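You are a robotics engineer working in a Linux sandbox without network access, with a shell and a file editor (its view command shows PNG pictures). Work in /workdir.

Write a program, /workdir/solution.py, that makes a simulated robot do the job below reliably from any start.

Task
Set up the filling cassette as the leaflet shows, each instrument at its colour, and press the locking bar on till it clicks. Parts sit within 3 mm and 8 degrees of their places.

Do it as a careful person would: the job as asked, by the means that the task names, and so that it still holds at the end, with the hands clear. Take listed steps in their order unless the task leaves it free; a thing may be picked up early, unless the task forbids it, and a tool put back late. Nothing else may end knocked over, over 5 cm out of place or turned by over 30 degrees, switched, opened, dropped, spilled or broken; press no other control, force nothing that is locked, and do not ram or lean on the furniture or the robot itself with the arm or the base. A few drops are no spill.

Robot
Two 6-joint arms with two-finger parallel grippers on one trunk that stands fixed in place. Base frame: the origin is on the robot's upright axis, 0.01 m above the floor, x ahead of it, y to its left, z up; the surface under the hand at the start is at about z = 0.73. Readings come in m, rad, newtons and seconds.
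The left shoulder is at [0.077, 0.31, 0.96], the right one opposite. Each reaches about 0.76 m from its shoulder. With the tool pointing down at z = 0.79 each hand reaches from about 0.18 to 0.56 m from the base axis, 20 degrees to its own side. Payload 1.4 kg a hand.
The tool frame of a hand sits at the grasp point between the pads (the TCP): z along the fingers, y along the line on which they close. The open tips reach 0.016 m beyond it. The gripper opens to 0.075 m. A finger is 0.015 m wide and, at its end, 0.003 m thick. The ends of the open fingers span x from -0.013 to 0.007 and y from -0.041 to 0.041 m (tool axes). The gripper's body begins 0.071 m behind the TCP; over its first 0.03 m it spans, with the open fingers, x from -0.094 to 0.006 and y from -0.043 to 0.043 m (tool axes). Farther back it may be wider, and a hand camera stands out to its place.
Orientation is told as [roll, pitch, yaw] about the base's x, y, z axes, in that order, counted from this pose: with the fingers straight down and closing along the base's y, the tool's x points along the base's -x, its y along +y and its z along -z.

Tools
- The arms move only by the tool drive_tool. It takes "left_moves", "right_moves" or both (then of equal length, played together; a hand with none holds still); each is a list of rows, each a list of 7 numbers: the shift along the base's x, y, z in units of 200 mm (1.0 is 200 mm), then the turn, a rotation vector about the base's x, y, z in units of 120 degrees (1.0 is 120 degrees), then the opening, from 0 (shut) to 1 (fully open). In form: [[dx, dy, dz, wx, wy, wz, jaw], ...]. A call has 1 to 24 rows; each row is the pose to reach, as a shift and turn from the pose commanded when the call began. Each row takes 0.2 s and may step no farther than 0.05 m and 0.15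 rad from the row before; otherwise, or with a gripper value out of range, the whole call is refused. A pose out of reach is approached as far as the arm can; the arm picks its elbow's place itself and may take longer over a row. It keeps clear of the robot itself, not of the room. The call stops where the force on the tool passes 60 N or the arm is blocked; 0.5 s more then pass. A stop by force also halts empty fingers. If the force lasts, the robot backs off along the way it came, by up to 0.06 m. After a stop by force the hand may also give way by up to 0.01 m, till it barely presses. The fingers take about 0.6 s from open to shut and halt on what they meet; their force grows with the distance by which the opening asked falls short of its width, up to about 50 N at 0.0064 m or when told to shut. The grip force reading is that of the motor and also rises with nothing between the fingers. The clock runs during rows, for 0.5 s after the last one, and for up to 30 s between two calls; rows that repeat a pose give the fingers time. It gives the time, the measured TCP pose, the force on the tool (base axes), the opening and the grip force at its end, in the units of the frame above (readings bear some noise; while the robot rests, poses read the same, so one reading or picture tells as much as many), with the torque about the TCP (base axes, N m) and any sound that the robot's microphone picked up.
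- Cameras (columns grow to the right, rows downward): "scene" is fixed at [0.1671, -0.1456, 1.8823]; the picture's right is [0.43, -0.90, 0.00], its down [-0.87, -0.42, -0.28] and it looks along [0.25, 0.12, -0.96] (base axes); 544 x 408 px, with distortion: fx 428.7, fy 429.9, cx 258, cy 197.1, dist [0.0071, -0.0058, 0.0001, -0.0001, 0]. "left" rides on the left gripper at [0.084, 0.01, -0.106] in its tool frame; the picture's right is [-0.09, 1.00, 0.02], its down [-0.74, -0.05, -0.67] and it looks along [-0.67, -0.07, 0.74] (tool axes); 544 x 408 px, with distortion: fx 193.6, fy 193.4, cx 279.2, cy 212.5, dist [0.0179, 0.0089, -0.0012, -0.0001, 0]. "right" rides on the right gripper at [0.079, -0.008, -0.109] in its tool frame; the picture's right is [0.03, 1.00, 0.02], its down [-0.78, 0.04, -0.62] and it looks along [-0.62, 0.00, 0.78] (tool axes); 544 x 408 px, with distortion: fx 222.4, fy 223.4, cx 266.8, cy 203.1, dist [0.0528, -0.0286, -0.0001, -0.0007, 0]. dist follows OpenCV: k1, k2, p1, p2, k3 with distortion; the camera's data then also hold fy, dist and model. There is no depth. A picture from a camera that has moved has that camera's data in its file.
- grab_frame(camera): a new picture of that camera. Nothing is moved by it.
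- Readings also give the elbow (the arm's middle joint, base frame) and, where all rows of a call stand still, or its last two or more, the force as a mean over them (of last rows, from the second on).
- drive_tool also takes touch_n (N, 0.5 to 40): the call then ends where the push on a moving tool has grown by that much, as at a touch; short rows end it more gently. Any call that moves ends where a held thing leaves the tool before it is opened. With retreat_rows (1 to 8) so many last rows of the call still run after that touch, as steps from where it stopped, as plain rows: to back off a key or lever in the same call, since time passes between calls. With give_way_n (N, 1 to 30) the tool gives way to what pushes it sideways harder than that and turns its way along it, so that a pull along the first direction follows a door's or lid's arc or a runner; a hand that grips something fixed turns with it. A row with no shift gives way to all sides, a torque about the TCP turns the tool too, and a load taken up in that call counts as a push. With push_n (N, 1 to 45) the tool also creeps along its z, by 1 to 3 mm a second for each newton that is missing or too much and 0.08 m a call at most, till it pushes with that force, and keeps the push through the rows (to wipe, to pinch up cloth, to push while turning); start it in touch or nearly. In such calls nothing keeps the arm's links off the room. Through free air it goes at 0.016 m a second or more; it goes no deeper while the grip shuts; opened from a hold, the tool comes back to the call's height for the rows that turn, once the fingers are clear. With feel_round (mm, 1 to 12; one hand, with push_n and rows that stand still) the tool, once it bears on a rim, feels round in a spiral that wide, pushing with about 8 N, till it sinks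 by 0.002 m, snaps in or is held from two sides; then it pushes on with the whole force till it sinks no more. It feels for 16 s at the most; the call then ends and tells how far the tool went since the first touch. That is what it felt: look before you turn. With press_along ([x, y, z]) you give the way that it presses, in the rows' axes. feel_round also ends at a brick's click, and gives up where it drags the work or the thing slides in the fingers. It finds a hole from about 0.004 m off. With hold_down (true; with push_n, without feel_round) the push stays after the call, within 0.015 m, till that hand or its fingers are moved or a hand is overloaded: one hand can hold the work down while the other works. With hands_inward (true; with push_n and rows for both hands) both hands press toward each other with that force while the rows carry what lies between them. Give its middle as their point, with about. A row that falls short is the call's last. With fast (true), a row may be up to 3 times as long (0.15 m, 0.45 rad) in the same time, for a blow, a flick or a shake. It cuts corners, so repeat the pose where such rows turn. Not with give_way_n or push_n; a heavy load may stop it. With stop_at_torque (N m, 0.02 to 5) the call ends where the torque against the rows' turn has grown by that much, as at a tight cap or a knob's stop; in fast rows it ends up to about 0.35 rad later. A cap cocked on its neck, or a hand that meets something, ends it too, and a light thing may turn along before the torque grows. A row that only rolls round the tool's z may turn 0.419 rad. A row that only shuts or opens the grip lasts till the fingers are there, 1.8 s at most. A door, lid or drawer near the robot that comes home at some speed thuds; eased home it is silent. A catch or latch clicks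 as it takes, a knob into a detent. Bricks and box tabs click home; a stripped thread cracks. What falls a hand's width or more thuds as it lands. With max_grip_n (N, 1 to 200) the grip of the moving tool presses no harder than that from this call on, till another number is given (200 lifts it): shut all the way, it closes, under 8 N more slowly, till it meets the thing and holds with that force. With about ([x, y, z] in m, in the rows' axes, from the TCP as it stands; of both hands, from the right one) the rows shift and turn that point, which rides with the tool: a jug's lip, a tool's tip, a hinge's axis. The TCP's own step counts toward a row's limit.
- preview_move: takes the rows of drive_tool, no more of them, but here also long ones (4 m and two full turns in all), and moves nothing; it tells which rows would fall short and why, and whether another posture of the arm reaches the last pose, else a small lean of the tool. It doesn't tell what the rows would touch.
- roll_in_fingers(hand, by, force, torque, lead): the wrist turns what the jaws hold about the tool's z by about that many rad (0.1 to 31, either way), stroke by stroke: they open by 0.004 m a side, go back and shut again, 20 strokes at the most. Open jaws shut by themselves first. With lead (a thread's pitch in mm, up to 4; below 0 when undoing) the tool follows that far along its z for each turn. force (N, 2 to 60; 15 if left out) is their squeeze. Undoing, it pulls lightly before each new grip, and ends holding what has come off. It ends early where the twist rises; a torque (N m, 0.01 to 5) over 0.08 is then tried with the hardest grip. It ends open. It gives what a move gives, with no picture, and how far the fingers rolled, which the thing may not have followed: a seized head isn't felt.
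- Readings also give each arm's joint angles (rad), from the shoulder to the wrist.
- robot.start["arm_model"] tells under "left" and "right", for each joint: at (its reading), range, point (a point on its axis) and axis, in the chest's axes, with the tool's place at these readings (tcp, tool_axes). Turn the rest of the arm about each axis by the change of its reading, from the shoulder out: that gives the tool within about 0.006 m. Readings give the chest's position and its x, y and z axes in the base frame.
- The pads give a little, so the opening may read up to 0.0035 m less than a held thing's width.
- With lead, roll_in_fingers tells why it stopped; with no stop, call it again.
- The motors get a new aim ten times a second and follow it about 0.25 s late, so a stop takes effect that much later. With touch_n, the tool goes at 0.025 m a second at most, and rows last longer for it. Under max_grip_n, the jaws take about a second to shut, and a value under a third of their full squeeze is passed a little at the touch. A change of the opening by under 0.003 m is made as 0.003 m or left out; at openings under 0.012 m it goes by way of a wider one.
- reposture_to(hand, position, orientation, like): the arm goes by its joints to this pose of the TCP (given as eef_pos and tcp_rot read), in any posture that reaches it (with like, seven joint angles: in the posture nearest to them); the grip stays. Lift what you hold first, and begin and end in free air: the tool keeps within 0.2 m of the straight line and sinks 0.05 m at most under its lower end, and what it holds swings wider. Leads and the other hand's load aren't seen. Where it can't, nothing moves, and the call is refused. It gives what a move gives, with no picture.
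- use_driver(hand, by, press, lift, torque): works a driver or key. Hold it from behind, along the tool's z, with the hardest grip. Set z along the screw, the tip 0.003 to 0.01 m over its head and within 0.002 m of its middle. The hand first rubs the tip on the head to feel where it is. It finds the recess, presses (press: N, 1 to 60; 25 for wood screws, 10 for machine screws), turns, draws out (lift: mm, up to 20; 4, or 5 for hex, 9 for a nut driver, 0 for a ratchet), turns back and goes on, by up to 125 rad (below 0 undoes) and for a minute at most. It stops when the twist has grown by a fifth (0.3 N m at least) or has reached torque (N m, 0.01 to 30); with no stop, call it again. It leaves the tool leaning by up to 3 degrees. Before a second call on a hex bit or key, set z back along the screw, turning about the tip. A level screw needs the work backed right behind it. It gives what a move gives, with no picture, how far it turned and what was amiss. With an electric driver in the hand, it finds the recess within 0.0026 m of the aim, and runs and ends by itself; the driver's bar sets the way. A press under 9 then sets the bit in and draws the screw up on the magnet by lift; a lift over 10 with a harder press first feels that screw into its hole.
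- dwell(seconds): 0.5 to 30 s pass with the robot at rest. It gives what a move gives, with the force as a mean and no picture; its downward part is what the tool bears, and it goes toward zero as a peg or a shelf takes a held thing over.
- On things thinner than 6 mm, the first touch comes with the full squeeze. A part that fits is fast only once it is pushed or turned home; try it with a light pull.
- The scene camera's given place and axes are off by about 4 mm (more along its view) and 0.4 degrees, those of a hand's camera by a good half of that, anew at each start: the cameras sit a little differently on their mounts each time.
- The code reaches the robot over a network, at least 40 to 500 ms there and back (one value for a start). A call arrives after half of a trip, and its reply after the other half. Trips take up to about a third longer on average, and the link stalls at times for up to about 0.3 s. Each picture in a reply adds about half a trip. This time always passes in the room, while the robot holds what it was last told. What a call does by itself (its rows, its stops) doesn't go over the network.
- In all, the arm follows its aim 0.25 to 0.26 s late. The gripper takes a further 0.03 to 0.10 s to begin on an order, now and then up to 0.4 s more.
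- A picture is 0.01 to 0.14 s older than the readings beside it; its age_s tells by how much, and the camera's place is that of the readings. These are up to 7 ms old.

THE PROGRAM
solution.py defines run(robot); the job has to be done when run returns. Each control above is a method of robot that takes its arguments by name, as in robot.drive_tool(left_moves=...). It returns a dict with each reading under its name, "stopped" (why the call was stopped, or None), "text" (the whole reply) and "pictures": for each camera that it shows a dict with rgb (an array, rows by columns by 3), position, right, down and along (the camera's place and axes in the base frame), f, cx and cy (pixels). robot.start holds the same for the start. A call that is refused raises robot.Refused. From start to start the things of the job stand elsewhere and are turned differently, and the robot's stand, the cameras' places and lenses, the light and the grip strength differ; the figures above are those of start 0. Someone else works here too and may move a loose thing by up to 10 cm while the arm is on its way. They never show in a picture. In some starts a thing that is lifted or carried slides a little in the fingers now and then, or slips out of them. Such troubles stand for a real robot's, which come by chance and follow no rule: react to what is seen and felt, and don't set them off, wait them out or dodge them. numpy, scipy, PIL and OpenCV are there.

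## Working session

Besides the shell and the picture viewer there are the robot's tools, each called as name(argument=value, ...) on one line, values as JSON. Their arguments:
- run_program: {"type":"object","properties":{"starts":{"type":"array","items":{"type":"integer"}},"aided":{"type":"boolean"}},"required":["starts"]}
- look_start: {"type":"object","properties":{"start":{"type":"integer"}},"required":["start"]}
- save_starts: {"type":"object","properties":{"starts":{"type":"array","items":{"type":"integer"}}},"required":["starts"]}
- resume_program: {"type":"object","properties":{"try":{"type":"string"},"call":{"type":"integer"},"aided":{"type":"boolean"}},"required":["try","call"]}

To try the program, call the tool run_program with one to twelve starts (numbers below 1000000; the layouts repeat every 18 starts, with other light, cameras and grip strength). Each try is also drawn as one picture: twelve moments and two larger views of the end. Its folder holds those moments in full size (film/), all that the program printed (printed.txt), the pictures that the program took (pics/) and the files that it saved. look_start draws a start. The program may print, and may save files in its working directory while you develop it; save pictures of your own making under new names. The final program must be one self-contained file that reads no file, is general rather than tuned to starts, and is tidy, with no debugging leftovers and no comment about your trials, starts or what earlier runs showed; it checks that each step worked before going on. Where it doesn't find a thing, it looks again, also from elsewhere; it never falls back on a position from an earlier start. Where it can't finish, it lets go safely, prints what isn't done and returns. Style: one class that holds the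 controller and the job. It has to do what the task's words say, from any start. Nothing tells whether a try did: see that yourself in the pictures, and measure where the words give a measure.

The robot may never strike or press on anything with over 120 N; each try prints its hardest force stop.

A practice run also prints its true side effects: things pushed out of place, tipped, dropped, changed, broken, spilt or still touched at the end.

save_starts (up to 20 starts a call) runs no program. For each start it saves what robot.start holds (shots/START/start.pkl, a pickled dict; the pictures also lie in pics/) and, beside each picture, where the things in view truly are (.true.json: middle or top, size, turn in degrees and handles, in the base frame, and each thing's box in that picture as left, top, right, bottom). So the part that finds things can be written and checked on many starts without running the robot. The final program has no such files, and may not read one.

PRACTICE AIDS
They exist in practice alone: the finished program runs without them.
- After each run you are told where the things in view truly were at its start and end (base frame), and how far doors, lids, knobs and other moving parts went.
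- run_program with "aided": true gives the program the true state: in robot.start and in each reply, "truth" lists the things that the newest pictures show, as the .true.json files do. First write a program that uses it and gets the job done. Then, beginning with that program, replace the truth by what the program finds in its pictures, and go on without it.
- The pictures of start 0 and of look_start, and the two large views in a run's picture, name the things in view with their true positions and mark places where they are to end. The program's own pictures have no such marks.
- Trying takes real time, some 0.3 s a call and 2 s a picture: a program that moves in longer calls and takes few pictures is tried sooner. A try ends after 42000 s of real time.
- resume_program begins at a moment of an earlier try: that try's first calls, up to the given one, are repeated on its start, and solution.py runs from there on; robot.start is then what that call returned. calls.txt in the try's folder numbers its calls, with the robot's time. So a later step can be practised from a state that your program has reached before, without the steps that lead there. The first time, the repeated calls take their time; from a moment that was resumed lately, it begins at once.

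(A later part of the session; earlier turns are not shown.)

```bash
cd /workdir && ls && cat build.sh && wc -l src/*.py dev/*.py && cat dev/full.py dev/base.py
```

```text
__pycache__
a1.pkl
a1.py
a2.py
a3.py
brief.py
build.sh
c1.py
c2.pkl
c2.py
cal1.pkl
cal16.pkl
cal7.pkl
cam.py
cas0.py
dev
e1.py
e10.py
e11.py
e12.py
e13.py
e14.py
e15.py
e16.py
e17.py
e18.py
e2.py
e3.py
e4.npy
e4.py
e5.py
e6.py
e7.py
e8.npy
e8.py
e9.py
ed.py
g1.pkl
g1.py
g2.py
h1.py
h2.pkl
h2.py
h3.py
job.py
k1.py
k2.py
kin.py
m1.py
m2.py
m3.py
m4.pkl
m4.py
m5.py
m6.py
moved.py
p1.py
pics
rec.py
runs
shots
show.py
side.py
slip.py
solution.py
src
src_v2
src_v3
start0
t1.py
t2.py
t3.py
t4.py
tab.py
tab.txt
tomo.py
v
xp.py
z.py
#!/bin/bash
cd /workdir
cat src/*.py dev/base.py > job.py
if [ -n "$1" ]; then cat job.py $(for t in "$@"; do echo dev/$t.py; done) > solution.py; else cat src/*.py | grep -v '#dev$' > solution.py; fi
python3 -m py_compile solution.py
  160 src/1a_geo.py
  169 src/1b_shapes.py
  207 src/2a_vis.py
  250 src/2b_parts.py
   75 src/2c_plan.py
  238 src/3a_job.py
  270 src/3b_job.py
  267 src/3c_job.py
   24 dev/base.py
   26 dev/fine.py
   16 dev/full.py
   25 dev/model.py
 1727 total
import traceback
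def run(robot):
    tap = Tap(robot); j = CassetteJob(tap); t = time.time(); shots = {}
    look = j.look
    def spy(camera):
        v = look(camera); w = copy.copy(v); w.maps = {}; w.rgb = tap.rec[-1][2]['pictures'][camera]['rgb']; w.free = np.packbits(v.free > .5)
        w.balance = j.balance.get(camera); w.truth = tap.truth; w.cassette = j.cassette; w.parts = [(p.pose, p.seated) for p in j.parts]
        a = j.arms.get(camera); w.held = None if not a or not a.held else (next(i for i, p in enumerate(j.parts) if p is a.held), a.hold); w.gap = a and j.gap(camera); w.command = a and a.command
        shots[v.n] = w; return v
    j.look = spy
    try: j.run()
    except Exception: log(traceback.format_exc()); print(traceback.format_exc()[-600:])
    j.look('scene')
    print('real %.0f s, %d calls, %d pictures, not seated:' % (time.time() - t, tap.n, len(shots)), [p.name for p in j.parts if not p.seated])
    calls = [(n, k, {a: b for a, b in r.items() if a not in ('pictures', 'truth')}) for n, k, r in tap.rec]
    pickle.dump(dict(shots=shots, calls=calls, unit=j.unit, table=j.table, vacated=[T for _, T in j.vacated], arms={h: Record(**{**vars(a), 'held': None}) for h, a in j.arms.items()}), open('rec.pkl', 'wb'))


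# ======== development only
import pickle, time, os, copy
np.set_printoptions(precision=1, suppress=True, linewidth=200)
LOG = open('log.txt', 'a', buffering=1) if not os.environ.get('OFFLINE') else None if os.environ.get('V') else open(os.devnull, 'w')
def log(*a): print(*a, file=LOG)
class Tap:
    def __init__(s, robot): s.r = robot; s.start = robot.start; s.Refused = robot.Refused; s.n = 0; s.rec = []; s.truth = []
    def __getattr__(s, name):
        def f(**k):
            r = getattr(s.r, name)(**k); s.n += 1; s.rec.append((name, k, r))
            if name == 'grab_frame': s.truth = r.get('truth') or []
            if r.get('stopped'): log('  STOPPED', s.n, r['stopped'])
            for key in r:
                if 'sound' in key or 'hear' in key: log('  SOUND', s.n, key, r[key])
            return r
        return f
def log_fit(view, part, guess, fit):
    if fit is None: log('    fit', getattr(view, 'n', ''), part.name, None)
    else: log('    fit', getattr(view, 'n', ''), part.name, difference(fit.pose, guess) * 1e3, 'sh %.2f e %.2f t %.2f f %.2f' % (fit.share, fit.edge, fit.tint, fit.fill), '' if convincing(part, fit) else 'NO')
def angles(T):
    y = T[:3, 1]; yaw = np.arctan2(-y[0], y[1]); roll = np.arcsin(y[2]); L = (rot(UP * yaw) @ rot(ALONG * roll)).T @ T[:3, 2]
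    return 'yaw %.0f pitch %.0f roll %.0f' % tuple(np.degrees([yaw, np.arctan2(L[0], -L[2]), roll]))
```

```bash
cd /workdir && cat src/3b_job.py
```

```text
    # ------------------------------------------------------------ keeping track of things

    def seat(self, part):
        return self.cassette @ pose(part.place * self.unit) @ turn("z", part.yaw)

    def solids(self, part, T=None):
        return [apply(part.pose if T is None else T, solid * self.unit) for solid in part.kind.solids]

    def foot(self, part, T):
        return apply(T, part.kind.shape.corners * self.unit)[:, 2].min()

    def others(self, part=None):
        return [other for other in self.parts if other is not part and other.pose is not None]

    def screens(self, part):
        """Everything that may hide some of this part."""
        return self.others(part) + [Record(pose=self.cassette, kind=PATTERN.kind)]

    def over_cassette(self, T):
        return (abs((inv(self.cassette) @ T)[:2, 3]) < np.array([145, 95]) * self.unit).all()

    def offset(self, part, T, goal):
        """The largest distance, sideways and in height, of the part's ends from where they should be."""
        points = part.kind.ends * self.unit
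        error = min((apply(T @ option, points) - apply(goal, points) for option in part.turns[:2]), key=norm)
        return norm(error[:, :2], axis=1).max(), abs(error[:, 2]).max()

    def move_cassette(self, found):
        """Takes a new pose for the cassette and for all that lies in it."""
        held = [arm.held for arm in self.arms.values()]
        for part in self.others():
            if self.over_cassette(part.pose) and not any(part is other for other in held):
                part.pose = found @ inv(self.cassette) @ part.pose
        self.cassette = found

    def sight_cassette(self, view):
        """Measures the cassette's pose anew, as this hand in this posture sees it."""
        level = self.levelled(self.cassette, self.table + FLOOR_HEIGHT * self.unit)
        for guess, shift in ((self.cassette, 0.0025), (level, 0.002), (level, 0.005)):
            found = track_cassette(view, guess, shift, self.unit, self.others())
            log('    cassette', None if found is None else difference(found, self.cassette) * 1e3)  #dev
            if found is not None:
                return self.move_cassette(found)
        self.astray = True
        raise RuntimeError("the cassette is not where it was")

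    def regain_cassette(self):
        """Finds the cassette after it has been moved."""
        hand = HANDS[int(self.cassette[1, 3] + self.chance.normal(0, 0.05) > 0)]
        self.park(HANDS[hand == HANDS[0]])
        self.arms[hand].jaw = 1.0
        self.move_cassette(self.levelled(self.find_cassette(hand)[1], self.table + FLOOR_HEIGHT * self.unit))
        self.astray = False

    def at_rest(self, part, T, limit=0.03):
        """The pose with a tilt under the limit taken out; an instrument's roll is taken as none."""
        if part.kind is HANDLE:
            slope = np.arcsin(T[2, 0]) if abs(T[2, 0]) > limit else 0.0
            return pose(T[:3, 3], rot(UP * np.arctan2(T[1, 0], T[0, 0])) @ rot(-ACROSS * slope))
        index = abs(T[2, :3]).argmax()
        lean = np.cross(T[:3, index] * np.sign(T[2, index]), UP)
        middle = pose(part.kind.shape.points.mean(0) * self.unit)
        return nudged(T @ middle, np.r_[0, 0, 0, lean]) @ inv(middle) if norm(lean) < limit else T

    def grounded(self, part, T):
        """The pose, raised so that the part does not reach into the cassette's floor."""
        return raised(T, max(-self.foot(part, inv(self.cassette) @ T), 0)) if self.over_cassette(T) else T

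    def refit(self, view, part, guess, shift, depth, tilt=0.005):
        """A convincing fit of a lying part within about this shift, depth and tilt of a guess; or None."""
        guess = self.at_rest(part, guess)
        corners = part.kind.shape.corners * self.unit
        yaw = 1e-4 if len(part.turns) > 2 and abs(guess[2, 2]) > 0.9 else min(shift / corners.max(), 0.15)
        frame = guess if part.kind is HANDLE else pose(apply(guess, corners.mean(0)))
        spread = np.diag([shift, shift, 0, 1e-4 if part.kind is HANDLE else tilt, tilt, yaw])
        eye = apply(inv(frame), view.camera[:3, 3])
        spread[2, :3] = depth * eye / norm(eye)
        fit = fit_part(view, part, guess, frame, spread, self.unit, self.screens(part))
        log_fit(view, part, guess, fit)  #dev
        if fit and part.kind is STAND:
            fit.pose = by_the_burs(view, fit.pose, self.unit)
        return fit if convincing(part, fit) else None

    def locate(self, view, part, shift):
        """Measures the pose of a lying part from close by; gives how far it is from where it was thought to be."""
        before, level = part.pose, self.at_rest(part, part.pose, 0.5)
        depth = 0.0015 + 1.5 * shift
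        fits = [self.refit(view, part, level, shift, depth)]
        if not fits[0] or fits[0].edge < 0.5 or not np.allclose(level, self.at_rest(part, before)):
            fits += [self.refit(view, part, level, 2 * shift, depth),
                     self.refit(view, part, before, shift, depth, 30 * shift)]
        best = fits[np.argmax([merit(fit) - 0.05 * rank for rank, fit in enumerate(fits)])]
        part.last, part.pose = before, best and self.grounded(part, best.pose)
        if best is None:
            raise RuntimeError(f"the {part.name} is not where it was")
        return max(self.offset(part, part.pose, before))

    def judge(self, view, part, leeway):
        """Looks whether a part is in its seat; it counts as seated within the leeway of its place."""
        seat = self.seat(part)
        fit, loose = (fit_part(view, part, seat, seat, np.diag([0.002, 0.0015, rise, 15 * rise, 15 * rise, 0.015]),
                               self.unit, self.screens(part)) for rise in (0.00005, 0.003))
        log_fit(view, part, seat, fit); log_fit(view, part, seat, loose)  #dev
        inside = convincing(part, fit) and (abs((inv(seat) @ fit.pose)[:2, 3]) < [0.007, 0.003]).all()
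        if inside and loose and loose.edge > fit.edge + 0.06:
            inside = self.offset(part, loose.pose, seat)[1] < 0.0035
        if inside and part.kind is STAND:
            inside = by_the_burs(view, fit.pose, self.unit)[2, 2] > 0.9
        part.seated = inside and norm(difference(fit.pose, seat)[:3]) < leeway
        log('  JUDGE', view.n, part.name, part.seated, fit and untwist(inv(seat) @ fit.pose)[:3] * 1e3, fit and '%.2f' % fit.edge)  #dev
        if inside:
            part.pose = fit.pose
        return inside

    def detect(self, view, part, around, toppled):
        """Looks for a part anywhere in a picture of a place; for a small one, toppled only if so told."""
        best, lead = None, 0
        for rest in part.kind.rests if toppled or part.kind is RAIL or part.kind is BAR else part.kind.rests[:1]:
            for support in (16, 3) if part.kind is HANDLE else (5,):
                for T in part_candidates(view, part, rest, np.r_[around, self.table + support * self.unit], self.unit):
                    for tilt in (0.005, 0.15) if toppled else (0.005,):
                        fit = self.refit(view, part, T, 0.004, 0.004 + 0.03 * tilt, tilt)
                        score = merit(fit) + 0.1 * rest[2, 2] - 0.7 * tilt
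                        if score > lead and fit.share > (0.5 if toppled else 0.7) and self.possible(part, fit.pose):
                            best, lead = fit.pose, score
        if best is not None and len(part.turns) == 1:
            lead = mirror_lead(view, self.at_rest(part, best), self.unit)
            log('    mirror', lead)  #dev
            best = None if lead is None or abs(lead) < 0.03 else best @ turn("z", 0 if lead > 0 else 180)
        if best is not None:
            part.pose = self.grounded(part, self.at_rest(part, best))
            log('  found', view.n, part.name, best[:3, 3] * 1e3, best[2, :3])  #dev

    def possible(self, part, T):
        """Whether a part could lie at this pose: about on the table, within reach, and not inside another part."""
        for other in self.others(part):
            corners = other.kind.shape.corners
            middle = apply(inv(other.pose) @ T, part.kind.shape.corners.mean(0) * self.unit) / self.unit
            if ((middle > corners.min(0) - 2) & (middle < corners.max(0) + 2)).all():
                return False
        reach = min(norm((T[:3, 3] - shoulder(hand))[:2]) for hand in HANDS)
        return reach < 0.72 and -0.008 < self.foot(part, T) - self.table < 0.04

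    def look_at(self, aim, distance, heading=0):
        """A picture of a place on the table by the hand that gets there best; None if neither does."""
        poses, costs = [], []
        for yaw in range(-90, 91, 15):
            for pitch in range(-20, 31, 10):
                T = pose(aim) @ turn("z", yaw) @ turn("y", -pitch) @ DOWN
                poses.append(T @ pose(np.array([0.33, 0, -0.94]) * distance - [0.08, 0, -0.11]))
                costs.append(abs(pitch + 5) / 20 + abs(yaw - heading) / 60 + 100 * (poses[-1][2, 3] < self.table + 0.08))
        costs = np.array([costs + reach_cost(hand, np.array(poses)) for hand in HANDS])
        costs += [[norm(self.tool(hand)[:2, 3] - aim[:2])] for hand in HANDS]
        if costs.min() > 100:
            return None
        side, index = np.unravel_index(costs.argmin(), costs.shape)
        self.bring_in(HANDS[side], poses[index])
        return self.look(HANDS[side])

    def search(self, part):
        """Looks where the part was last, or beside its fellows, and from there on over the table."""
        fellows = [other for other in self.parts if (other.kind is HANDLE) == (part.kind is HANDLE)]
        places = [np.array([x, y]) for x in (0.3, 0.42, 0.54) for y in np.arange(-0.54, 0.5, 0.17)]
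        visited = []
        for count in range(16):
            near = [other.pose[:2, 3] for other in fellows if other.pose is not None and not other.seated]
            likely = self.cassette[:2, 3] + ([0, 0.3] if part.kind is HANDLE else [0.02, -0.32])
            likely = part.last[:2, 3] if part.last is not None else np.mean(near, 0) if near else likely
            fresh = [p for p in [likely + [x, 0] for x in (0, 0.07, -0.075)] + places
                     if all(norm((p - seen) * [1, 0.6]) > 0.05 for seen in visited)]
            visited.append(min(fresh, key=lambda p: norm(p - likely)))
            distance = 0.19 if part.last is not None and count == 0 else 0.27 if part.kind is HANDLE else 0.23
            view = self.look_at(np.r_[visited[-1], self.table + 0.02], distance, self.chance.normal(0, 30) * (count > 1))
            log(' search', part.name, visited[-1] * 1e3)  #dev
            for other in fellows if view else ():
                if other.pose is None:
                    self.detect(view, other, visited[-1], other is part and (part.last is not None or count > 6))
            if part.pose is not None:
                return
        raise RuntimeError(f"the {part.name} was not found")

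    def survey(self, view, part):
        """Measures anew what lies around a part; what is gone from there counts as lost."""
        for other in self.others(part):
            if not other.seated and norm(other.pose[:3, 3] - part.pose[:3, 3]) < 0.08:
                fit = self.refit(view, other, other.pose, 0.003, 0.005)
                if fit and fit.share > 0.5:
                    other.pose = self.at_rest(other, fit.pose)

    # ------------------------------------------------------------ planning

    def obstacles(self, part):
        solids = [apply(self.cassette, solid * self.unit) for solid in CASSETTE]
        return solids + [solid for other in self.others(part) for solid in self.solids(other)]

    def room(self, part, T):
        """What stands around a part at this pose, with a tight and with an ample margin."""
        foot, middle = self.foot(part, T), T[:3, 3]
        solids = [box((-1, 2), (-1, 1), (min(foot, self.table + 0.007),))] + self.obstacles(part)
        if part.kind is HANDLE and foot > self.table + 0.009 and not self.over_cassette(T):
            solids += [apply(self.at_rest(part, T), rib * self.unit) for rib in RACK_RIBS]
        return Record(middle=middle, reliefs=[relief(middle, solids, MM), relief(middle, solids, 4.5 * MM)])

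    def best_move(self, part, start, goals, boldness=0.0):
        """The best hand, grip and end pose for carrying a part from a start to one place; or None."""
        tools, widths, costs = grips(part.kind, start, self.unit)
        costs = costs + boldness * self.chance.random(len(costs))
        ends = goals[:, None] @ tools
        total = np.array([costs + reach_cost(hand, start @ tools) + reach_cost(hand, ends) for hand in HANDS])
        total += lean_cost(start @ tools) + lean_cost(ends)
        usable = np.isfinite(total).any((0, 1))
        if not usable.any():
            return None
        total[..., usable] += crowding(self.room(part, start), start @ tools[usable], widths[usable])
        h, t, g = np.unravel_index(np.argsort(total, None)[:1500], total.shape)
        total = total[h, t, g] + crowding(self.room(part, goals[0]), ends[t, g], widths[g])
        i = total.argmin()
        move = Record(hand=HANDS[h[i]], grip=tools[g[i]], width=widths[g[i]], goal=goals[t[i]], cost=total[i])
        return move if np.isfinite(move.cost) else None

    def stopovers(self, part):
        """Free places where a part can be set down in order to take it anew."""
        size = part.kind.shape.corners.max()
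        spots = [T for kind, T in self.vacated if (kind is HANDLE) == (part.kind is HANDLE)
                 and kind.shape.corners.max() > 0.7 * size]
        if part.kind is HANDLE:
            spots += [self.seat(other) for other in self.parts if other.kind is HANDLE]
            spots += [self.cassette @ pose(np.array([-24, 0, 5]) * self.unit)]
        elif not self.over_cassette(part.pose):
            spots += [self.upright(part, part.pose)]
        points = (part.kind.shape.points[::7] * [1, 0.8, 0] + [0, 0, 3]) * self.unit
        solids = self.obstacles(part)
        return [T for T in spots if intrusion(relief(T[:3, 3], solids, 0.2 * MM), T[:3, 3], apply(T, points)) < 0]

    def upright(self, part, T):
        """The pose in which a part would stand where it lies."""
        return self.levelled(T, self.foot(part, T))

    def tipped_up(self, part, spot):
        """Poses over a spot from which a toppled part, let go, falls a quarter turn nearer to upright."""
        R, poses = part.pose[:3, :3], []
        axis = np.cross(R[:, 2], UP) if R[2, 2] > -0.7 else R[:, 0]
        angle = np.arccos(R[2, 2]) if R[2, 2] > -0.7 else np.pi / 2
        standing = rot(axis / norm(axis) * angle) @ R
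        heading = np.arctan2(spot[1, 0], spot[0, 0]) - np.arctan2(standing[1, 0], standing[0, 0])
        for yaw in (0, 180) if part.kind is RAIL or part.kind is BAR else range(0, 360, 30):
            for tilt in np.radians([25, 35, 42] if part.kind is BAR else [12, 24]):
                T = pose(spot[:3, 3], rot(UP * (heading + np.radians(yaw))) @ rot(axis / norm(axis) * (angle - tilt)) @ R)
                poses.append(raised(T, spot[2, 3] - self.foot(part, T)))
        return np.array(poses)

    def plan(self, part, boldness):
        """The next move that brings the part to its seat, or nearer to it."""
        seats = self.seat(part) @ np.array(part.turns)
        toppled = part.kind is not HANDLE and part.pose[2, 2] < 0.7
        best = None if toppled else self.best_move(part, part.pose, seats, boldness)
        final = best
        for spot in self.stopovers(part) if best is None or best.cost > 4.5 else ():
            goals = self.tipped_up(part, spot) if toppled else spot @ np.array(part.kind.turns)
            first = self.best_move(part, part.pose, goals, boldness)
            second = first and self.best_move(part, spot if toppled else first.goal, seats)
            if second and (best is None or first.cost + second.cost + 2 < best.cost):
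                best = first
                best.cost += second.cost + 2
        if best is None:
            raise RuntimeError(f"no grip brings the {part.name} to its place")
        best.final, best.guided = best is final, self.over_cassette(best.goal)
        best.relative = inv(self.cassette) @ best.goal
        return best
```

```bash
cd /workdir && cat src/3c_job.py
```

```text
    # ------------------------------------------------------------ taking

    def near_seat(self, part):
        return max(self.offset(part, part.pose, self.seat(part))) < 0.008

    def approach(self, part, boldness):
        """Brings a hand over the part and measures it there; gives the move."""
        for _ in range(3):
            move = self.plan(part, boldness)
            log('PLAN', self.robot.n, part.name, move.hand, angles(part.pose @ move.grip), '>', angles(move.goal @ move.grip), 'cost %.1f' % move.cost, apply(move.grip, PAD) * 1e3, '' if move.final else move.goal[:3, 3] * 1e3)  #dev
            self.bring_in(move.hand, raised(part.pose @ move.grip, 0.055))
            view = self.look(move.hand)
            if self.over_cassette(part.pose):
                self.sight_cassette(view)
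            move.inside = self.near_seat(part) and self.judge(view, part, 0)
            moved = 0 if move.inside else self.locate(view, part, 0.004)
            self.survey(view, part)
            crowded = crowding(self.room(part, part.pose), (part.pose @ move.grip)[None], np.array([move.width]))
            if moved < 0.008 and np.isfinite(crowded):
                return move
        raise RuntimeError(f"the {part.name} could not be measured")

    def pick(self, part, move):
        hand, arm = move.hand, self.arms[move.hand]
        arm.jaw = (move.width + 2 * PLAY) / JAW
        tip = apply(part.pose @ move.grip, gripper_points(move.width))[:, 2].min()
        above = np.vstack(self.solids(part))[:, 2].max() - tip + 0.005
        self.move(hand, raised(part.pose @ move.grip, above + 0.002), step=0.015)
        if move.inside:
            self.sight_cassette(self.look(hand))
        elif self.locate(self.look(hand), part, 0.0015) > 0.006:
            raise RuntimeError(f"the {part.name} has moved")
        grasp = part.pose @ move.grip
        self.settle(hand, raised(grasp, above), 0.001)
        self.sink(hand, raised(grasp, 0.0005))
        self.settle(hand, grasp, 0.0009)
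        log('   at grasp', difference(self.tool(hand), grasp) * 1e3)  #dev
        if self.tool(hand)[2, 3] > grasp[2, 3] + 0.003:
            raise RuntimeError(f"the fingers did not get round the {part.name}")
        self.set_jaw(hand, 0, max_grip_n=GRIP_FORCE)
        log('   gap %.1f' % ((self.gap(hand) - move.width) * 1e3), self.reply[hand + '_grip_force'])  #dev
        if abs(self.gap(hand) - move.width + MM) > 3.5 * MM:
            raise RuntimeError(f"the {part.name} is not in the fingers")
        view = self.look(hand)
        if move.inside:
            self.sight_cassette(view)
        part.last = part.pose
        self.take_hold(view, part, move.grip)
        if not self.over_cassette(part.last) and not any(norm(T - part.last) < 0.02 for _, T in self.vacated):
            self.vacated.append((part.kind, self.at_rest(part, part.last) if part.kind is HANDLE
                                 else self.upright(part, part.last)))

    def fit_held(self, view, slide, pivot):
        """A fit of the held part, which may have slid and turned in the fingers by about this much; or None."""
        arm = self.arms[view.name]
        part, guess = arm.held, view.tool @ arm.anchor
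        spread = np.diag([slide, 0.3 * min(slide, 0.002), slide, 0.01, pivot, 0.01])
        fit = fit_part(view, part, guess, view.tool @ pose(PAD), spread, self.unit, self.screens(part))
        log_fit(view, part, guess, fit)  #dev
        return fit if convincing(part, fit) else None

    def take_hold(self, view, part, grip):
        """Notes how a part sits in the fingers. A rail shrinks in the grip, so its distance stays as it was."""
        arm = self.arms[view.name]
        hold = inv(view.tool) @ part.pose
        hold = pose(-ACROSS * apply(hold @ grip, PAD)[1]) @ hold
        arm.held, arm.anchor, arm.lifted = part, hold, False
        for slide in (0.003 if part.kind is RAIL else 0.002, 0.001):
            fit = self.fit_held(view, slide, 0.05 if part.kind is RAIL else 0.017)
            arm.anchor = inv(view.tool) @ fit.pose if fit else arm.anchor
        sight = (PAD - arm.mount[:3, 3]) / norm(PAD - arm.mount[:3, 3]) * (part.kind is RAIL)
        arm.bias = pose(sight * (sight @ (apply(hold @ grip, PAD) - apply(arm.anchor @ grip, PAD))))
        arm.hold = arm.bias @ arm.anchor

    def sight_held(self, view):
        """Measures how the part sits in the fingers now. It counts as slid only where that fits clearly better."""
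        arm = self.arms[view.name]
        best = self.fit_held(view, 0.0008, 0.017)
        for slide in (0.003, 0.009):
            fit = self.fit_held(view, slide, 25 * slide)
            if merit(fit) > max(merit(best) + 0.1, 0.65) and (not best or fit.edge > best.edge + 0.05):
                best, arm.anchor = fit, inv(view.tool) @ fit.pose
                log('   SLID', view.n)  #dev
        arm.hold = arm.bias @ (inv(view.tool) @ best.pose if best else arm.anchor)
        arm.held.pose = view.tool @ arm.hold

    # ------------------------------------------------------------ setting down

    def carry(self, hand, goal, height):
        """Lifts the held part just clear of everything and takes it to this height over a goal."""
        arm = self.arms[hand]
        part, here, there = arm.held, self.tool(hand), goal @ inv(arm.hold)
        top = max(solid[:, 2].max() for solid in self.obstacles(part)) + 0.012
        load = np.vstack(self.solids(part, arm.hold) + gripper_hulls(self.gap(hand)))
        up, down = (max(top - apply(T, load)[:, 2].min(), 0.014, least) for T, least in ((here, 0), (there, height)))
        arm.lifted = True
        self.move(hand, raised(here, 0.012), step=0.006)
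        self.move(hand, raised(here, up), raised(there, down), raised(there, height), step=0.025)

    def measure(self, move):
        """Sees the held part and the cassette in one picture, and from that the pose that the part is to end in."""
        part = self.arms[move.hand].held
        if self.gap(move.hand) < 0.5 * move.width:
            raise RuntimeError(f"the {part.name} has slipped out")
        view = self.look(move.hand)
        self.sight_held(view)
        if move.guided:
            self.sight_cassette(view)
            move.goal = self.cassette @ move.relative
        if len(part.turns) > 2 and move.goal[2, 2] > 0.999:
            spin = inv(move.goal) @ part.pose
            move.goal = move.goal @ pose(R=rot(UP * np.arctan2(spin[1, 0], spin[0, 0])))
        log('   error', view.n, untwist(inv(move.goal) @ part.pose) * 1e3)  #dev

    def align(self, move, aside, tolerance):
        """Steers the held part till it hangs at this offset from its goal."""
        arm = self.arms[move.hand]
        for count in range(5):
            sideways, vertical = self.offset(arm.held, arm.held.pose, pose(aside) @ move.goal)
            if sideways < tolerance * (1 + 0.15 * count) and vertical < 0.0018:
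                return
            target = pose(aside) @ move.goal @ inv(arm.hold)
            if joints(move.hand, target)[1] < 0:
                raise RuntimeError(f"the {arm.held.name} has turned too far in the fingers")
            self.settle(move.hand, target, 0.6 * tolerance)
            self.measure(move)

    def lower(self, part, move):
        """Carries the part to its goal and lowers it; where it meets an edge, lifts it and tries a little aside."""
        hand, arm, entry = move.hand, self.arms[move.hand], part.kind.entry * self.unit
        self.carry(hand, move.goal, entry + 0.016)
        for aside in np.array([0, 0, 1.3, -1.3, 2.6, -2.6]) * MM:
            self.measure(move)
            self.align(move, UP * (entry + 0.003) + aside * self.tool(hand)[:3, 0],
                       part.kind.aim * MM if move.guided else 2 * MM)
            self.sink(hand, move.goal @ inv(arm.hold))
            self.measure(move)
            sideways, vertical = self.offset(part, part.pose, move.goal)
            log('   down %.1f %.1f' % (sideways * 1e3, vertical * 1e3), self.reply[hand + '_contact_force'])  #dev
            if vertical < entry - 0.0028 or self.clicked or not move.final:
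                arm.lifted = False
                return
            self.shift(hand, np.r_[0, 0, entry + 0.006, 0, 0, 0])
        raise RuntimeError(f"the {part.name} does not go in")

    def put(self, part, move):
        """Sets the held part down where the move ends. One that is in its seat already need not be lifted."""
        if not (move.final and move.inside and (part.kind is HANDLE or part.kind is BAR)):
            self.lower(part, move)
        if part.kind is BAR and move.final:
            self.press(move.hand)
        elif part.kind is HANDLE and move.final:
            self.centre(move)
        self.let_go(move.hand)

    def centre(self, move):
        """Slides an instrument along its notches till it lies midway."""
        part = self.arms[move.hand].held
        for count in range(5):
            seat = self.seat(part)
            along, _, high = (inv(seat) @ part.pose)[:3, 3]
            if abs(along) < 0.0006 + 0.0001 * count and high < 0.002:
                return
            self.shift(move.hand, np.r_[-0.7 * along * seat[:3, 0] + 0.7 * (0.0007 - high) * UP, 0, 0, 0])
            self.measure(move)

    def press(self, hand):
        """Pushes down, harder each time, till the click is heard; then takes the push off."""
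        arm = self.arms[hand]
        self.set_jaw(hand, 0, max_grip_n=200)
        for force in (8, 18, 30, 45):
            if not self.clicked:
                self.drive(hand, [arm.command] * 8, push_n=force, press_along=[0, 0, -1])
                log('   pressed', force, self.reply[hand + '_contact_force'], difference(self.read(hand), arm.command) * 1e3)  #dev
        for depth in () if self.clicked else (0.004, 0.004, -0.008):
            self.shift(hand, np.r_[0, 0, -depth, 0, 0, 0])
            log('   pressed', 50, self.reply[hand + '_contact_force'], difference(self.read(hand), arm.command) * 1e3)  #dev
        self.drive(hand, [arm.command] * 12, push_n=2, press_along=[0, 0, -1])
        log('   after', self.reply[hand + '_contact_force'], difference(self.read(hand), arm.command) * 1e3); self.look(hand)  #dev

    def let_go(self, hand):
        """Opens the fingers a little and lifts the hand clear."""
        arm = self.arms[hand]
        arm.held = None
        if arm.jaw == 0:
            self.set_jaw(hand, self.gap(hand) + 2 * PLAY + MM)
        if self.tool(hand)[2, 3] < self.table + 0.07:
            self.shift(hand, np.r_[0, 0, 0.015, 0, 0, 0])
            self.move(hand, raised(self.tool(hand), 0.04))
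            log('   clear', difference(self.read(hand), arm.command) * 1e3)  #dev

    def back_out(self, hand):
        """After a setback: a part that is still carried goes back where it came from, and the hand lets go."""
        arm = self.arms[hand]
        with suppress(RuntimeError):
            if arm.held and arm.lifted and self.gap(hand) > 0.004:
                self.carry(hand, arm.held.last, 0.008)
                self.shift(hand, np.r_[0, 0, -0.008, 0, 0, 0], touch_n=8)
        for _ in range(2):
            with suppress(RuntimeError):
                return self.let_go(hand)

    # ------------------------------------------------------------ the steps

    def inspect(self, place):
        """A picture from above of a place in the cassette, with the cassette measured in it."""
        aim = apply(self.cassette, np.array([place[0], place[1], 15]) * self.unit)
        view = self.look_at(aim, 0.19) or self.look_at(aim, 0.26)
        if view is None:
            raise RuntimeError("the cassette is out of reach")
        self.sight_cassette(view)
        return view

    def install(self, part):
        """Brings a part to its seat, in as many moves as it takes, and sees that it sits there."""
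        setbacks = 0
        for count in range(10):
            try:
                if self.astray:
                    self.regain_cassette()
                if part.pose is None:
                    self.search(part)
                move = self.approach(part, 0.4 * setbacks)
                self.clicked = False
                self.pick(part, move)
                self.put(part, move)
                if move.final:
                    view = self.inspect(part.place)
                    if not self.judge(view, part, min(part.kind.leeway + 0.15 * count, 2.7) * MM):
                        self.locate(view, part, 0.004)
            except RuntimeError as error:
                log('SETBACK', self.robot.n, error)  #dev
                part.trouble, setbacks = str(error), setbacks + 1
                for hand in HANDS:
                    self.back_out(hand)
                if part.pose is not None:
                    part.last, part.pose = part.pose, None
            if part.kind is BAR:
                part.seated = self.clicked
            if part.seated or setbacks > 5:
                return

    def review(self):
        """Looks over the whole cassette: is each part still in its seat?"""
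        spots = np.array([-76, 28, 110])
        for x in spots:
            view = self.inspect([x, 0])
            for part in self.parts:
                if part.seated and x == spots[abs(spots - part.place[0]).argmin()]:
                    self.judge(view, part, 2.8 * MM)

    def run(self):
        self.calibrate()
        for part in self.parts:
            if part.pose is None:
                self.search(part)
        for _ in range(1):
            for part in self.parts[:-1]:
                if not part.seated:
                    self.install(part)
            self.review()
            if all(part.seated for part in self.parts[:-1]):
                break
        self.install(self.parts[-1])
        for hand in HANDS:
            self.park(hand)
```

```bash
cd /workdir && cat src/3a_job.py src/2c_plan.py
```

```text
# ---------------------------------------------------------------- the job

class CassetteJob:
    """The controller of both arms, and the job. A RuntimeError stands for a step that has to be tried anew."""

    def __init__(self, robot):
        self.robot = robot
        self.reply = robot.start
        self.unit = MM
        self.cassette = pose([0.45, -0.05, 0.745]) @ turn("z", -90)
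        self.table = None
        self.parts = make_parts()
        self.vacated = []
        self.astray = False
        self.clicked = False
        self.chance = np.random.default_rng(0)
        self.balance = {}
        self.arms = {}
        for hand in HANDS:
            told = self.read(hand)
            mount = inv(told) @ self.camera_pose(robot.start["pictures"][hand])
            self.arms[hand] = Record(command=told, doubt=0.0, jaw=1.0, told_mount=mount, mount=mount,
                                     offsets=np.zeros(6), sag=np.zeros(6),
                                     held=None, hold=None, anchor=None, bias=None, lifted=False)

    # ------------------------------------------------------------ moving

    def read(self, hand):
        R = Rotation.from_euler("xyz", self.reply[hand + "_tcp_rot"]).as_matrix()
        return pose(self.reply[hand + "_eef_pos"], R) @ DOWN

    def gap(self, hand):
        return self.reply[hand + "_finger_gap"]

    def modelled(self, hand, told):
        """The true pose of the tool for a pose as the motors tell it."""
        arm, q = self.arms[hand], joints(hand, told)[0]
        bent = chain(hand, q + arm.offsets + arm.sag * gravity_torque(hand, q))[0]
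        return nudged(told, difference(bent, chain(hand, q)[0]))

    def as_told(self, hand, true):
        told = true
        for _ in range(3):
            told = nudged(told, difference(true, self.modelled(hand, told)))
        return told

    def tool(self, hand):
        return self.modelled(hand, self.read(hand))

    def drive(self, hand, poses, **options):
        """Plays commanded poses. A stop on the way is an error; the command is then about where the tool is."""
        arm = self.arms[hand]
        for first in range(0, len(poses), 24):
            batch = poses[first:first + 24]
            steps = [difference(T, arm.command) / ([0.2] * 3 + [np.radians(120)] * 3) for T in batch]
            rows = [[*map(float, step), float(arm.jaw)] for step in steps]
            self.reply = self.robot.drive_tool(**{hand + "_moves": rows}, **options)
            trouble = self.reply["stopped"] or "out of reach" in self.reply["text"] and "a pose is out of reach"
            arm.command, arm.doubt = (self.read(hand), 1.0) if trouble else (batch[-1], arm.doubt)
            self.clicked |= any(word in str(self.reply.get("heard")) for word in ("snap", "click"))
            if arm.held:
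                arm.held.pose = self.tool(hand) @ arm.hold
            if trouble:
                raise RuntimeError(trouble)

    def move(self, hand, *targets, step=0.035):
        """Takes the tool through true poses. A command in doubt is averaged from where such moves end."""
        arm = self.arms[hand]
        poses = [arm.command]
        for target in targets:
            poses += path(hand, poses[-1], self.as_told(hand, target), step)
        self.drive(hand, poses[1:] + poses[-1:] * 2)
        lag = difference(self.read(hand), arm.command)
        arm.doubt = 1.0 if norm(lag * [1, 1, 1, 0.15, 0.15, 0.15]) > 0.009 else arm.doubt
        arm.command, arm.doubt = nudged(arm.command, arm.doubt * lag), arm.doubt / (1 + arm.doubt)

    def shift(self, hand, change, **options):
        """A short, slow move by a shift and turn from the commanded pose."""
        start, count = self.arms[hand].command, int(norm(change * [1, 1, 1, 0.1, 0.1, 0.1]) / 0.004) + 1
        self.drive(hand, [nudged(start, change * (k + 1) / count) for k in range(count)], **options)

    def settle(self, hand, target, tolerance):
        """Corrects the command for the joints' friction till the tool is within the tolerance of a true pose."""
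        ideal = self.as_told(hand, target)
        for count in range(6):
            error = difference(target, self.tool(hand))
            size = norm(error * [1, 1, 0.5, 0.04, 0.04, 0.08])
            if size < tolerance * (1 + 0.15 * count):
                return
            lead = difference(nudged(self.arms[hand].command, error * (1 if size > 0.002 else 0.65)), ideal)
            limit = np.array([0.005, 0.005, 0.005, 0.03, 0.03, 0.03])
            self.shift(hand, difference(nudged(ideal, np.clip(lead, -limit, limit)), self.arms[hand].command))

    def sink(self, hand, target):
        """Lowers the tool to a true pose; the command leads by as much as friction holds the arm back."""
        change = difference(target, self.tool(hand)) / 2
        change[2] = self.as_told(hand, target)[2, 3] - self.arms[hand].command[2, 3] - 1.2 * MM
        self.shift(hand, change)

    def set_jaw(self, hand, gap, **options):
        arm = self.arms[hand]
        arm.jaw = np.clip(gap / JAW, 0, 1)
        self.drive(hand, [arm.command] * 2, **options)

    def travel(self, hand, target, height):
        """Up to the height at least, across, and down to the target."""
        here = self.tool(hand)
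        self.move(hand, raised(here, max(height - here[2, 3], 0)), raised(target, max(height - target[2, 3], 0)), target)

    def park(self, hand):
        target = pose([0.24, 0.48 * SIDE[hand], 0.96]) @ DOWN
        if norm(difference(target, self.tool(hand))[:3]) > 0.05:
            self.travel(hand, target, self.cassette[2, 3] + 0.1)

    def bring_in(self, hand, target):
        """Takes an empty hand to a pose, with the other hand out of its way."""
        self.park(HANDS[hand == HANDS[0]])
        self.arms[hand].jaw = 1.0
        self.travel(hand, target, self.cassette[2, 3] + 0.09)

    # ------------------------------------------------------------ looking

    @staticmethod
    def camera_pose(picture):
        u, _, v = np.linalg.svd(np.array([picture["right"], picture["down"], picture["along"]], float).T)
        return pose(picture["position"], u @ v)

    def look(self, camera):
        picture = self.robot.grab_frame(camera=camera)["pictures"][camera]
        K = np.array([[picture["f"], 0, picture["cx"]], [0, picture.get("fy", picture["f"]), picture["cy"]], [0, 0, 1]])
        rgb = picture["rgb"].astype(np.float32) * self.balance.get(camera, np.float32(1))
        view = Record(name=camera, rgb=rgb, K=K, dist=np.array(picture.get("dist", np.zeros(5)), float),
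                      camera=self.camera_pose(picture), free=np.ones(rgb.shape[:2], np.float32), maps={})
        view.n = self.robot.n  #dev
        if camera in HANDS:
            arm = self.arms[camera]
            view.told = view.camera @ inv(arm.told_mount)
            view.tool = self.modelled(camera, view.told)
            view.camera = view.tool @ arm.mount
            view.free -= cover(view, [apply(view.tool, h) for h in gripper_hulls(self.gap(camera))], 2)
        return view

    def balance_colours(self, view, cassette):
        """Takes the cassette's steel floor for grey."""
        pixels = project(view, apply(cassette, (SLOTS + [5, 0, 0]) * self.unit))
        colours = sample(view.rgb, pixels)[sample(view.free, pixels) > 0.99]
        colours = colours[colours.max(1) < 235]
        if len(colours) > 20 and view.name not in self.balance:
            self.balance[view.name] = np.median(colours.mean(1, keepdims=True) / (colours + 1), axis=0)

    # ------------------------------------------------------------ calibrating

    def find_cassette(self, hand):
        """Looks over the table from several places till the cassette is seen."""
        for y, z, yaw in ((0.1, 0.92, 0), (-0.03, 0.95, -20), (0.2, 0.9, -35), (0.3, 1.0, 0)):
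            self.travel(hand, pose([0.4, y * SIDE[hand], z]) @ turn("z", yaw * SIDE[hand]) @ turn("y", -20) @ DOWN, 0.88)
            view = self.look(hand)
            found = search_cassette(view, self.cassette, self.unit, view.free)
            if found is not None:
                self.balance_colours(view, found)
                return view, found
        raise RuntimeError("the cassette was not found")

    def survey_poses(self, hand, centre, count):
        """Reachable poses, as different as can be, from which the camera sees the cassette."""
        poses = []
        for yaw in range(-90, 91, 15):
            for pitch in (-30, -15, 0, 10):
                for roll in (-20, 0, 20):
                    for distance in (0.2, 0.26, 0.32):
                        T = turn("z", yaw) @ turn("y", pitch) @ turn("x", roll) @ DOWN
                        poses.append(pose(centre) @ T @ pose(np.array([0.3, 0, -0.95]) * distance - [0.08, 0, -0.11]))
        poses = np.array(poses)
        q, margin = joints(hand, poses)
        good = (margin > 0.25) & (poses[:, 2, 3] > centre[2] + 0.09) & (poses[:, 0, 3] < centre[0] + 0.04)
        poses, q = poses[good], q[good] * [2, 1, 1, 1, 1.5, 0.6]
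        chosen = [int(norm(q - q.mean(0), axis=1).argmax())]
        while len(chosen) < count:
            chosen.append(int(norm(q[:, None] - q[chosen], axis=2).min(1).argmax()))
        return poses[sorted(chosen, key=lambda i: q[i, 5])]

    def calibrate(self):
        """Finds the joints' offsets and sag, the cameras' mounts, and the cassette's pose and size."""
        sights, tips = {}, {}
        for hand, other in (HANDS[::-1], HANDS):
            self.park(other)
            sights[hand] = [self.find_cassette(hand)]
            self.cassette = self.levelled(sights[hand][0][1], self.cassette[2, 3])
            for target in self.survey_poses(hand, self.cassette[:3, 3], 7):
                self.move(hand, target)
                view = self.look(hand)
                found = search_cassette(view, sights[hand][-1][1], self.unit, view.free)
                if found is not None:
                    sights[hand].append((view, found))
            if len(sights[hand]) < 4:
                raise RuntimeError("the cassette could not be seen well enough to calibrate the arms")
            tips[hand] = finger_tips([view for view, _ in sights[hand]])
        self.solve_calibration(sights, tips)

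    @staticmethod
    def levelled(T, height):
        return pose([T[0, 3], T[1, 3], height], rot(UP * np.arctan2(T[1, 0], T[0, 0])))

    def solve_calibration(self, sights, tips):
        usual_sag = np.array([0, 0.5, 3, 7, 8, 0]) / 1000
        arm_spread = np.r_[[0.04] * 6, np.array([0.01, 1, 3, 3, 5, 0.01]) / 1000, [0.0025] * 3, [0.004] * 3]
        spread = np.r_[arm_spread, arm_spread, [0.05] * 3, 0.001, 0.001, 0.2, 0.05]
        data = {}
        for hand in HANDS:
            angles = [joints(hand, view.told)[0] for view, _ in sights[hand]]
            data[hand] = [(q, gravity_torque(hand, q), inv(found) @ view.camera)
                          for q, (view, found) in zip(angles, sights[hand])]

        def errors(x):
            v, out = x * spread, []
            for hand, own in zip(HANDS, v[:36].reshape(2, 18)):
                told_mount = self.arms[hand].told_mount
                mount = told_mount @ twist(own[12:])
                for q, torque, camera in data[hand]:
                    seen = self.cassette @ twist(v[36:42]) @ pose(camera[:3, 3] * (1 + v[42]), camera[:3, :3])
                    model = chain(hand, q + own[:6] + (usual_sag + own[6:12]) * torque)[0]
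                    error = difference(model, seen @ inv(mount)) / ([0.0006] * 3 + [0.002] * 3)
                    out.append(error / (1 + error @ error / 20) ** 0.25)
                if tips[hand] is not None:
                    out.append((apply(mount @ inv(told_mount), tips[hand]) - FINGER_TIP * [1, 0, 1])
                               / [0.0004, 0.00015, 0.0005])
            return np.concatenate(out + [x])

        v = least_squares(errors, np.zeros(len(spread)), max_nfev=30).x * spread
        for hand, own in zip(HANDS, v[:36].reshape(2, 18)):
            arm = self.arms[hand]
            arm.offsets, arm.sag, arm.mount = own[:6], usual_sag + own[6:12], arm.told_mount @ twist(own[12:])
        found = self.cassette @ twist(v[36:42])
        self.cassette = self.levelled(found, found[2, 3])
        self.unit *= 1 + v[42]
        self.table = self.cassette[2, 3] - FLOOR_HEIGHT * self.unit


# ---------------------------------------------------------------- grips and clearance

PLAY = 3.2 * MM
GRIP_FORCE = 25
CELL, CELLS = 0.0005, 400


def grips(kind, lying, unit):
    """All ways to take a part from above as it lies: tool poses in its frame, with widths and costs."""
    tools, widths, costs = [], [], []
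    for middle, axis, width, reach, cost in kind.grips:
        for side in (1, -1):
            x, y, z = side * lying[:3, :3] @ axis
            level = pose(R=rot(UP * np.arctan2(-x, y)) @ rot(ALONG * np.arcsin(np.clip(z, -1, 1))))
            for pitch in range(-30, 46, 5) if abs(z) < 0.42 else ():
                T = level @ turn("y", -pitch) @ DOWN
                lowest = 7 * MM * (abs(T[2, 0]) + abs(T[2, 2]))
                shift = level[:3, 2] * (lowest - reach * unit)
                tools.append(inv(lying) @ pose(apply(lying, np.array(middle) * unit) + shift) @ T @ pose(-PAD))
                widths.append(width * unit)
                costs.append(cost)
    tools, widths, costs = np.reshape(tools, (-1, 4, 4)), np.array(widths), np.array(costs, float)
    for width in set(widths) if len(kind.shape.planes) > 1 else ():
        fingers = gripper_points(width + 2 * PLAY)
        points = placed(tools[widths == width], fingers[fingers[:, 2] > -0.015]) / unit
        depth = -(points @ kind.shape.planes[0][:, :3].T + kind.shape.planes[0][:, 3]).max(-1).min(-1)
        costs[widths == width] += np.where(depth > -0.3, np.inf, 0)
    return tools, widths, costs


def placed(tools, points):
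    return points @ tools[:, :3, :3].transpose(0, 2, 1) + tools[:, None, :3, 3]


def lean_cost(tools):
    """Least for a tool that points about down, where its camera sees best."""
    pitch = np.degrees(np.arctan2(-tools[..., 2, 0], -tools[..., 2, 2]))
    return np.where((pitch > -36) & (pitch < 48), ((pitch - 5) / 35) ** 2 + np.maximum(pitch - 30, 0) / 8, np.inf)


def reach_cost(hand, tools):
    """Zero where the arm takes a tool pose, and one well above it, with ease; infinite where it can't."""
    q, margin = joints(hand, tools)
    margin = np.minimum(margin, joints(hand, raised(tools, 0.06))[1])
    return np.where(margin > 0.06, 20 * np.maximum(0.4 - margin, 0) ** 2 + 0.1 * abs(q[..., 5]), np.inf)


def relief(middle, solids, margin):
    """Map of the heights of bodies around a place, each grown sideways by the margin."""
    heights = np.zeros((2 * CELLS,) * 2, np.float32)
    for solid in sorted(solids, key=lambda s: s[:, 2].max()):
        corners = cv2.convexHull(np.round((solid[:, :2] - middle[:2]) / CELL + CELLS).astype(np.int32))
        cv2.fillConvexPoly(heights, corners, float(solid[:, 2].max()))
        cv2.polylines(heights, [corners], True, float(solid[:, 2].max()), round(2 * margin / CELL))
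    return heights


def intrusion(heights, middle, points):
    """How deep points (..., n, 3) reach into the bodies of a relief."""
    u, v = np.moveaxis(np.clip((points[..., :2] - middle[:2]) / CELL + CELLS + 0.5, 0, 2 * CELLS - 1).astype(int), -1, 0)
    return (heights[v, u] - points[..., 2]).max(-1)


def crowding(room, tools, widths):
    """Zero where the open gripper has ample room; infinite where it would run into something."""
    costs = np.zeros(len(tools))
    for width in set(widths):
        local, chosen = gripper_points(width + 2 * PLAY), widths == width
        points = placed(tools[chosen], local)
        points[..., 2] -= np.clip(-0.1 * local[:, 2], 0, 0.008)
        tight, wide = (intrusion(heights, room.middle, points) for heights in room.reliefs)
        costs[chosen] = np.where(tight > 0.3 * MM, np.inf, np.clip(wide / (3 * MM), 0, 1.5))
    return costs
```

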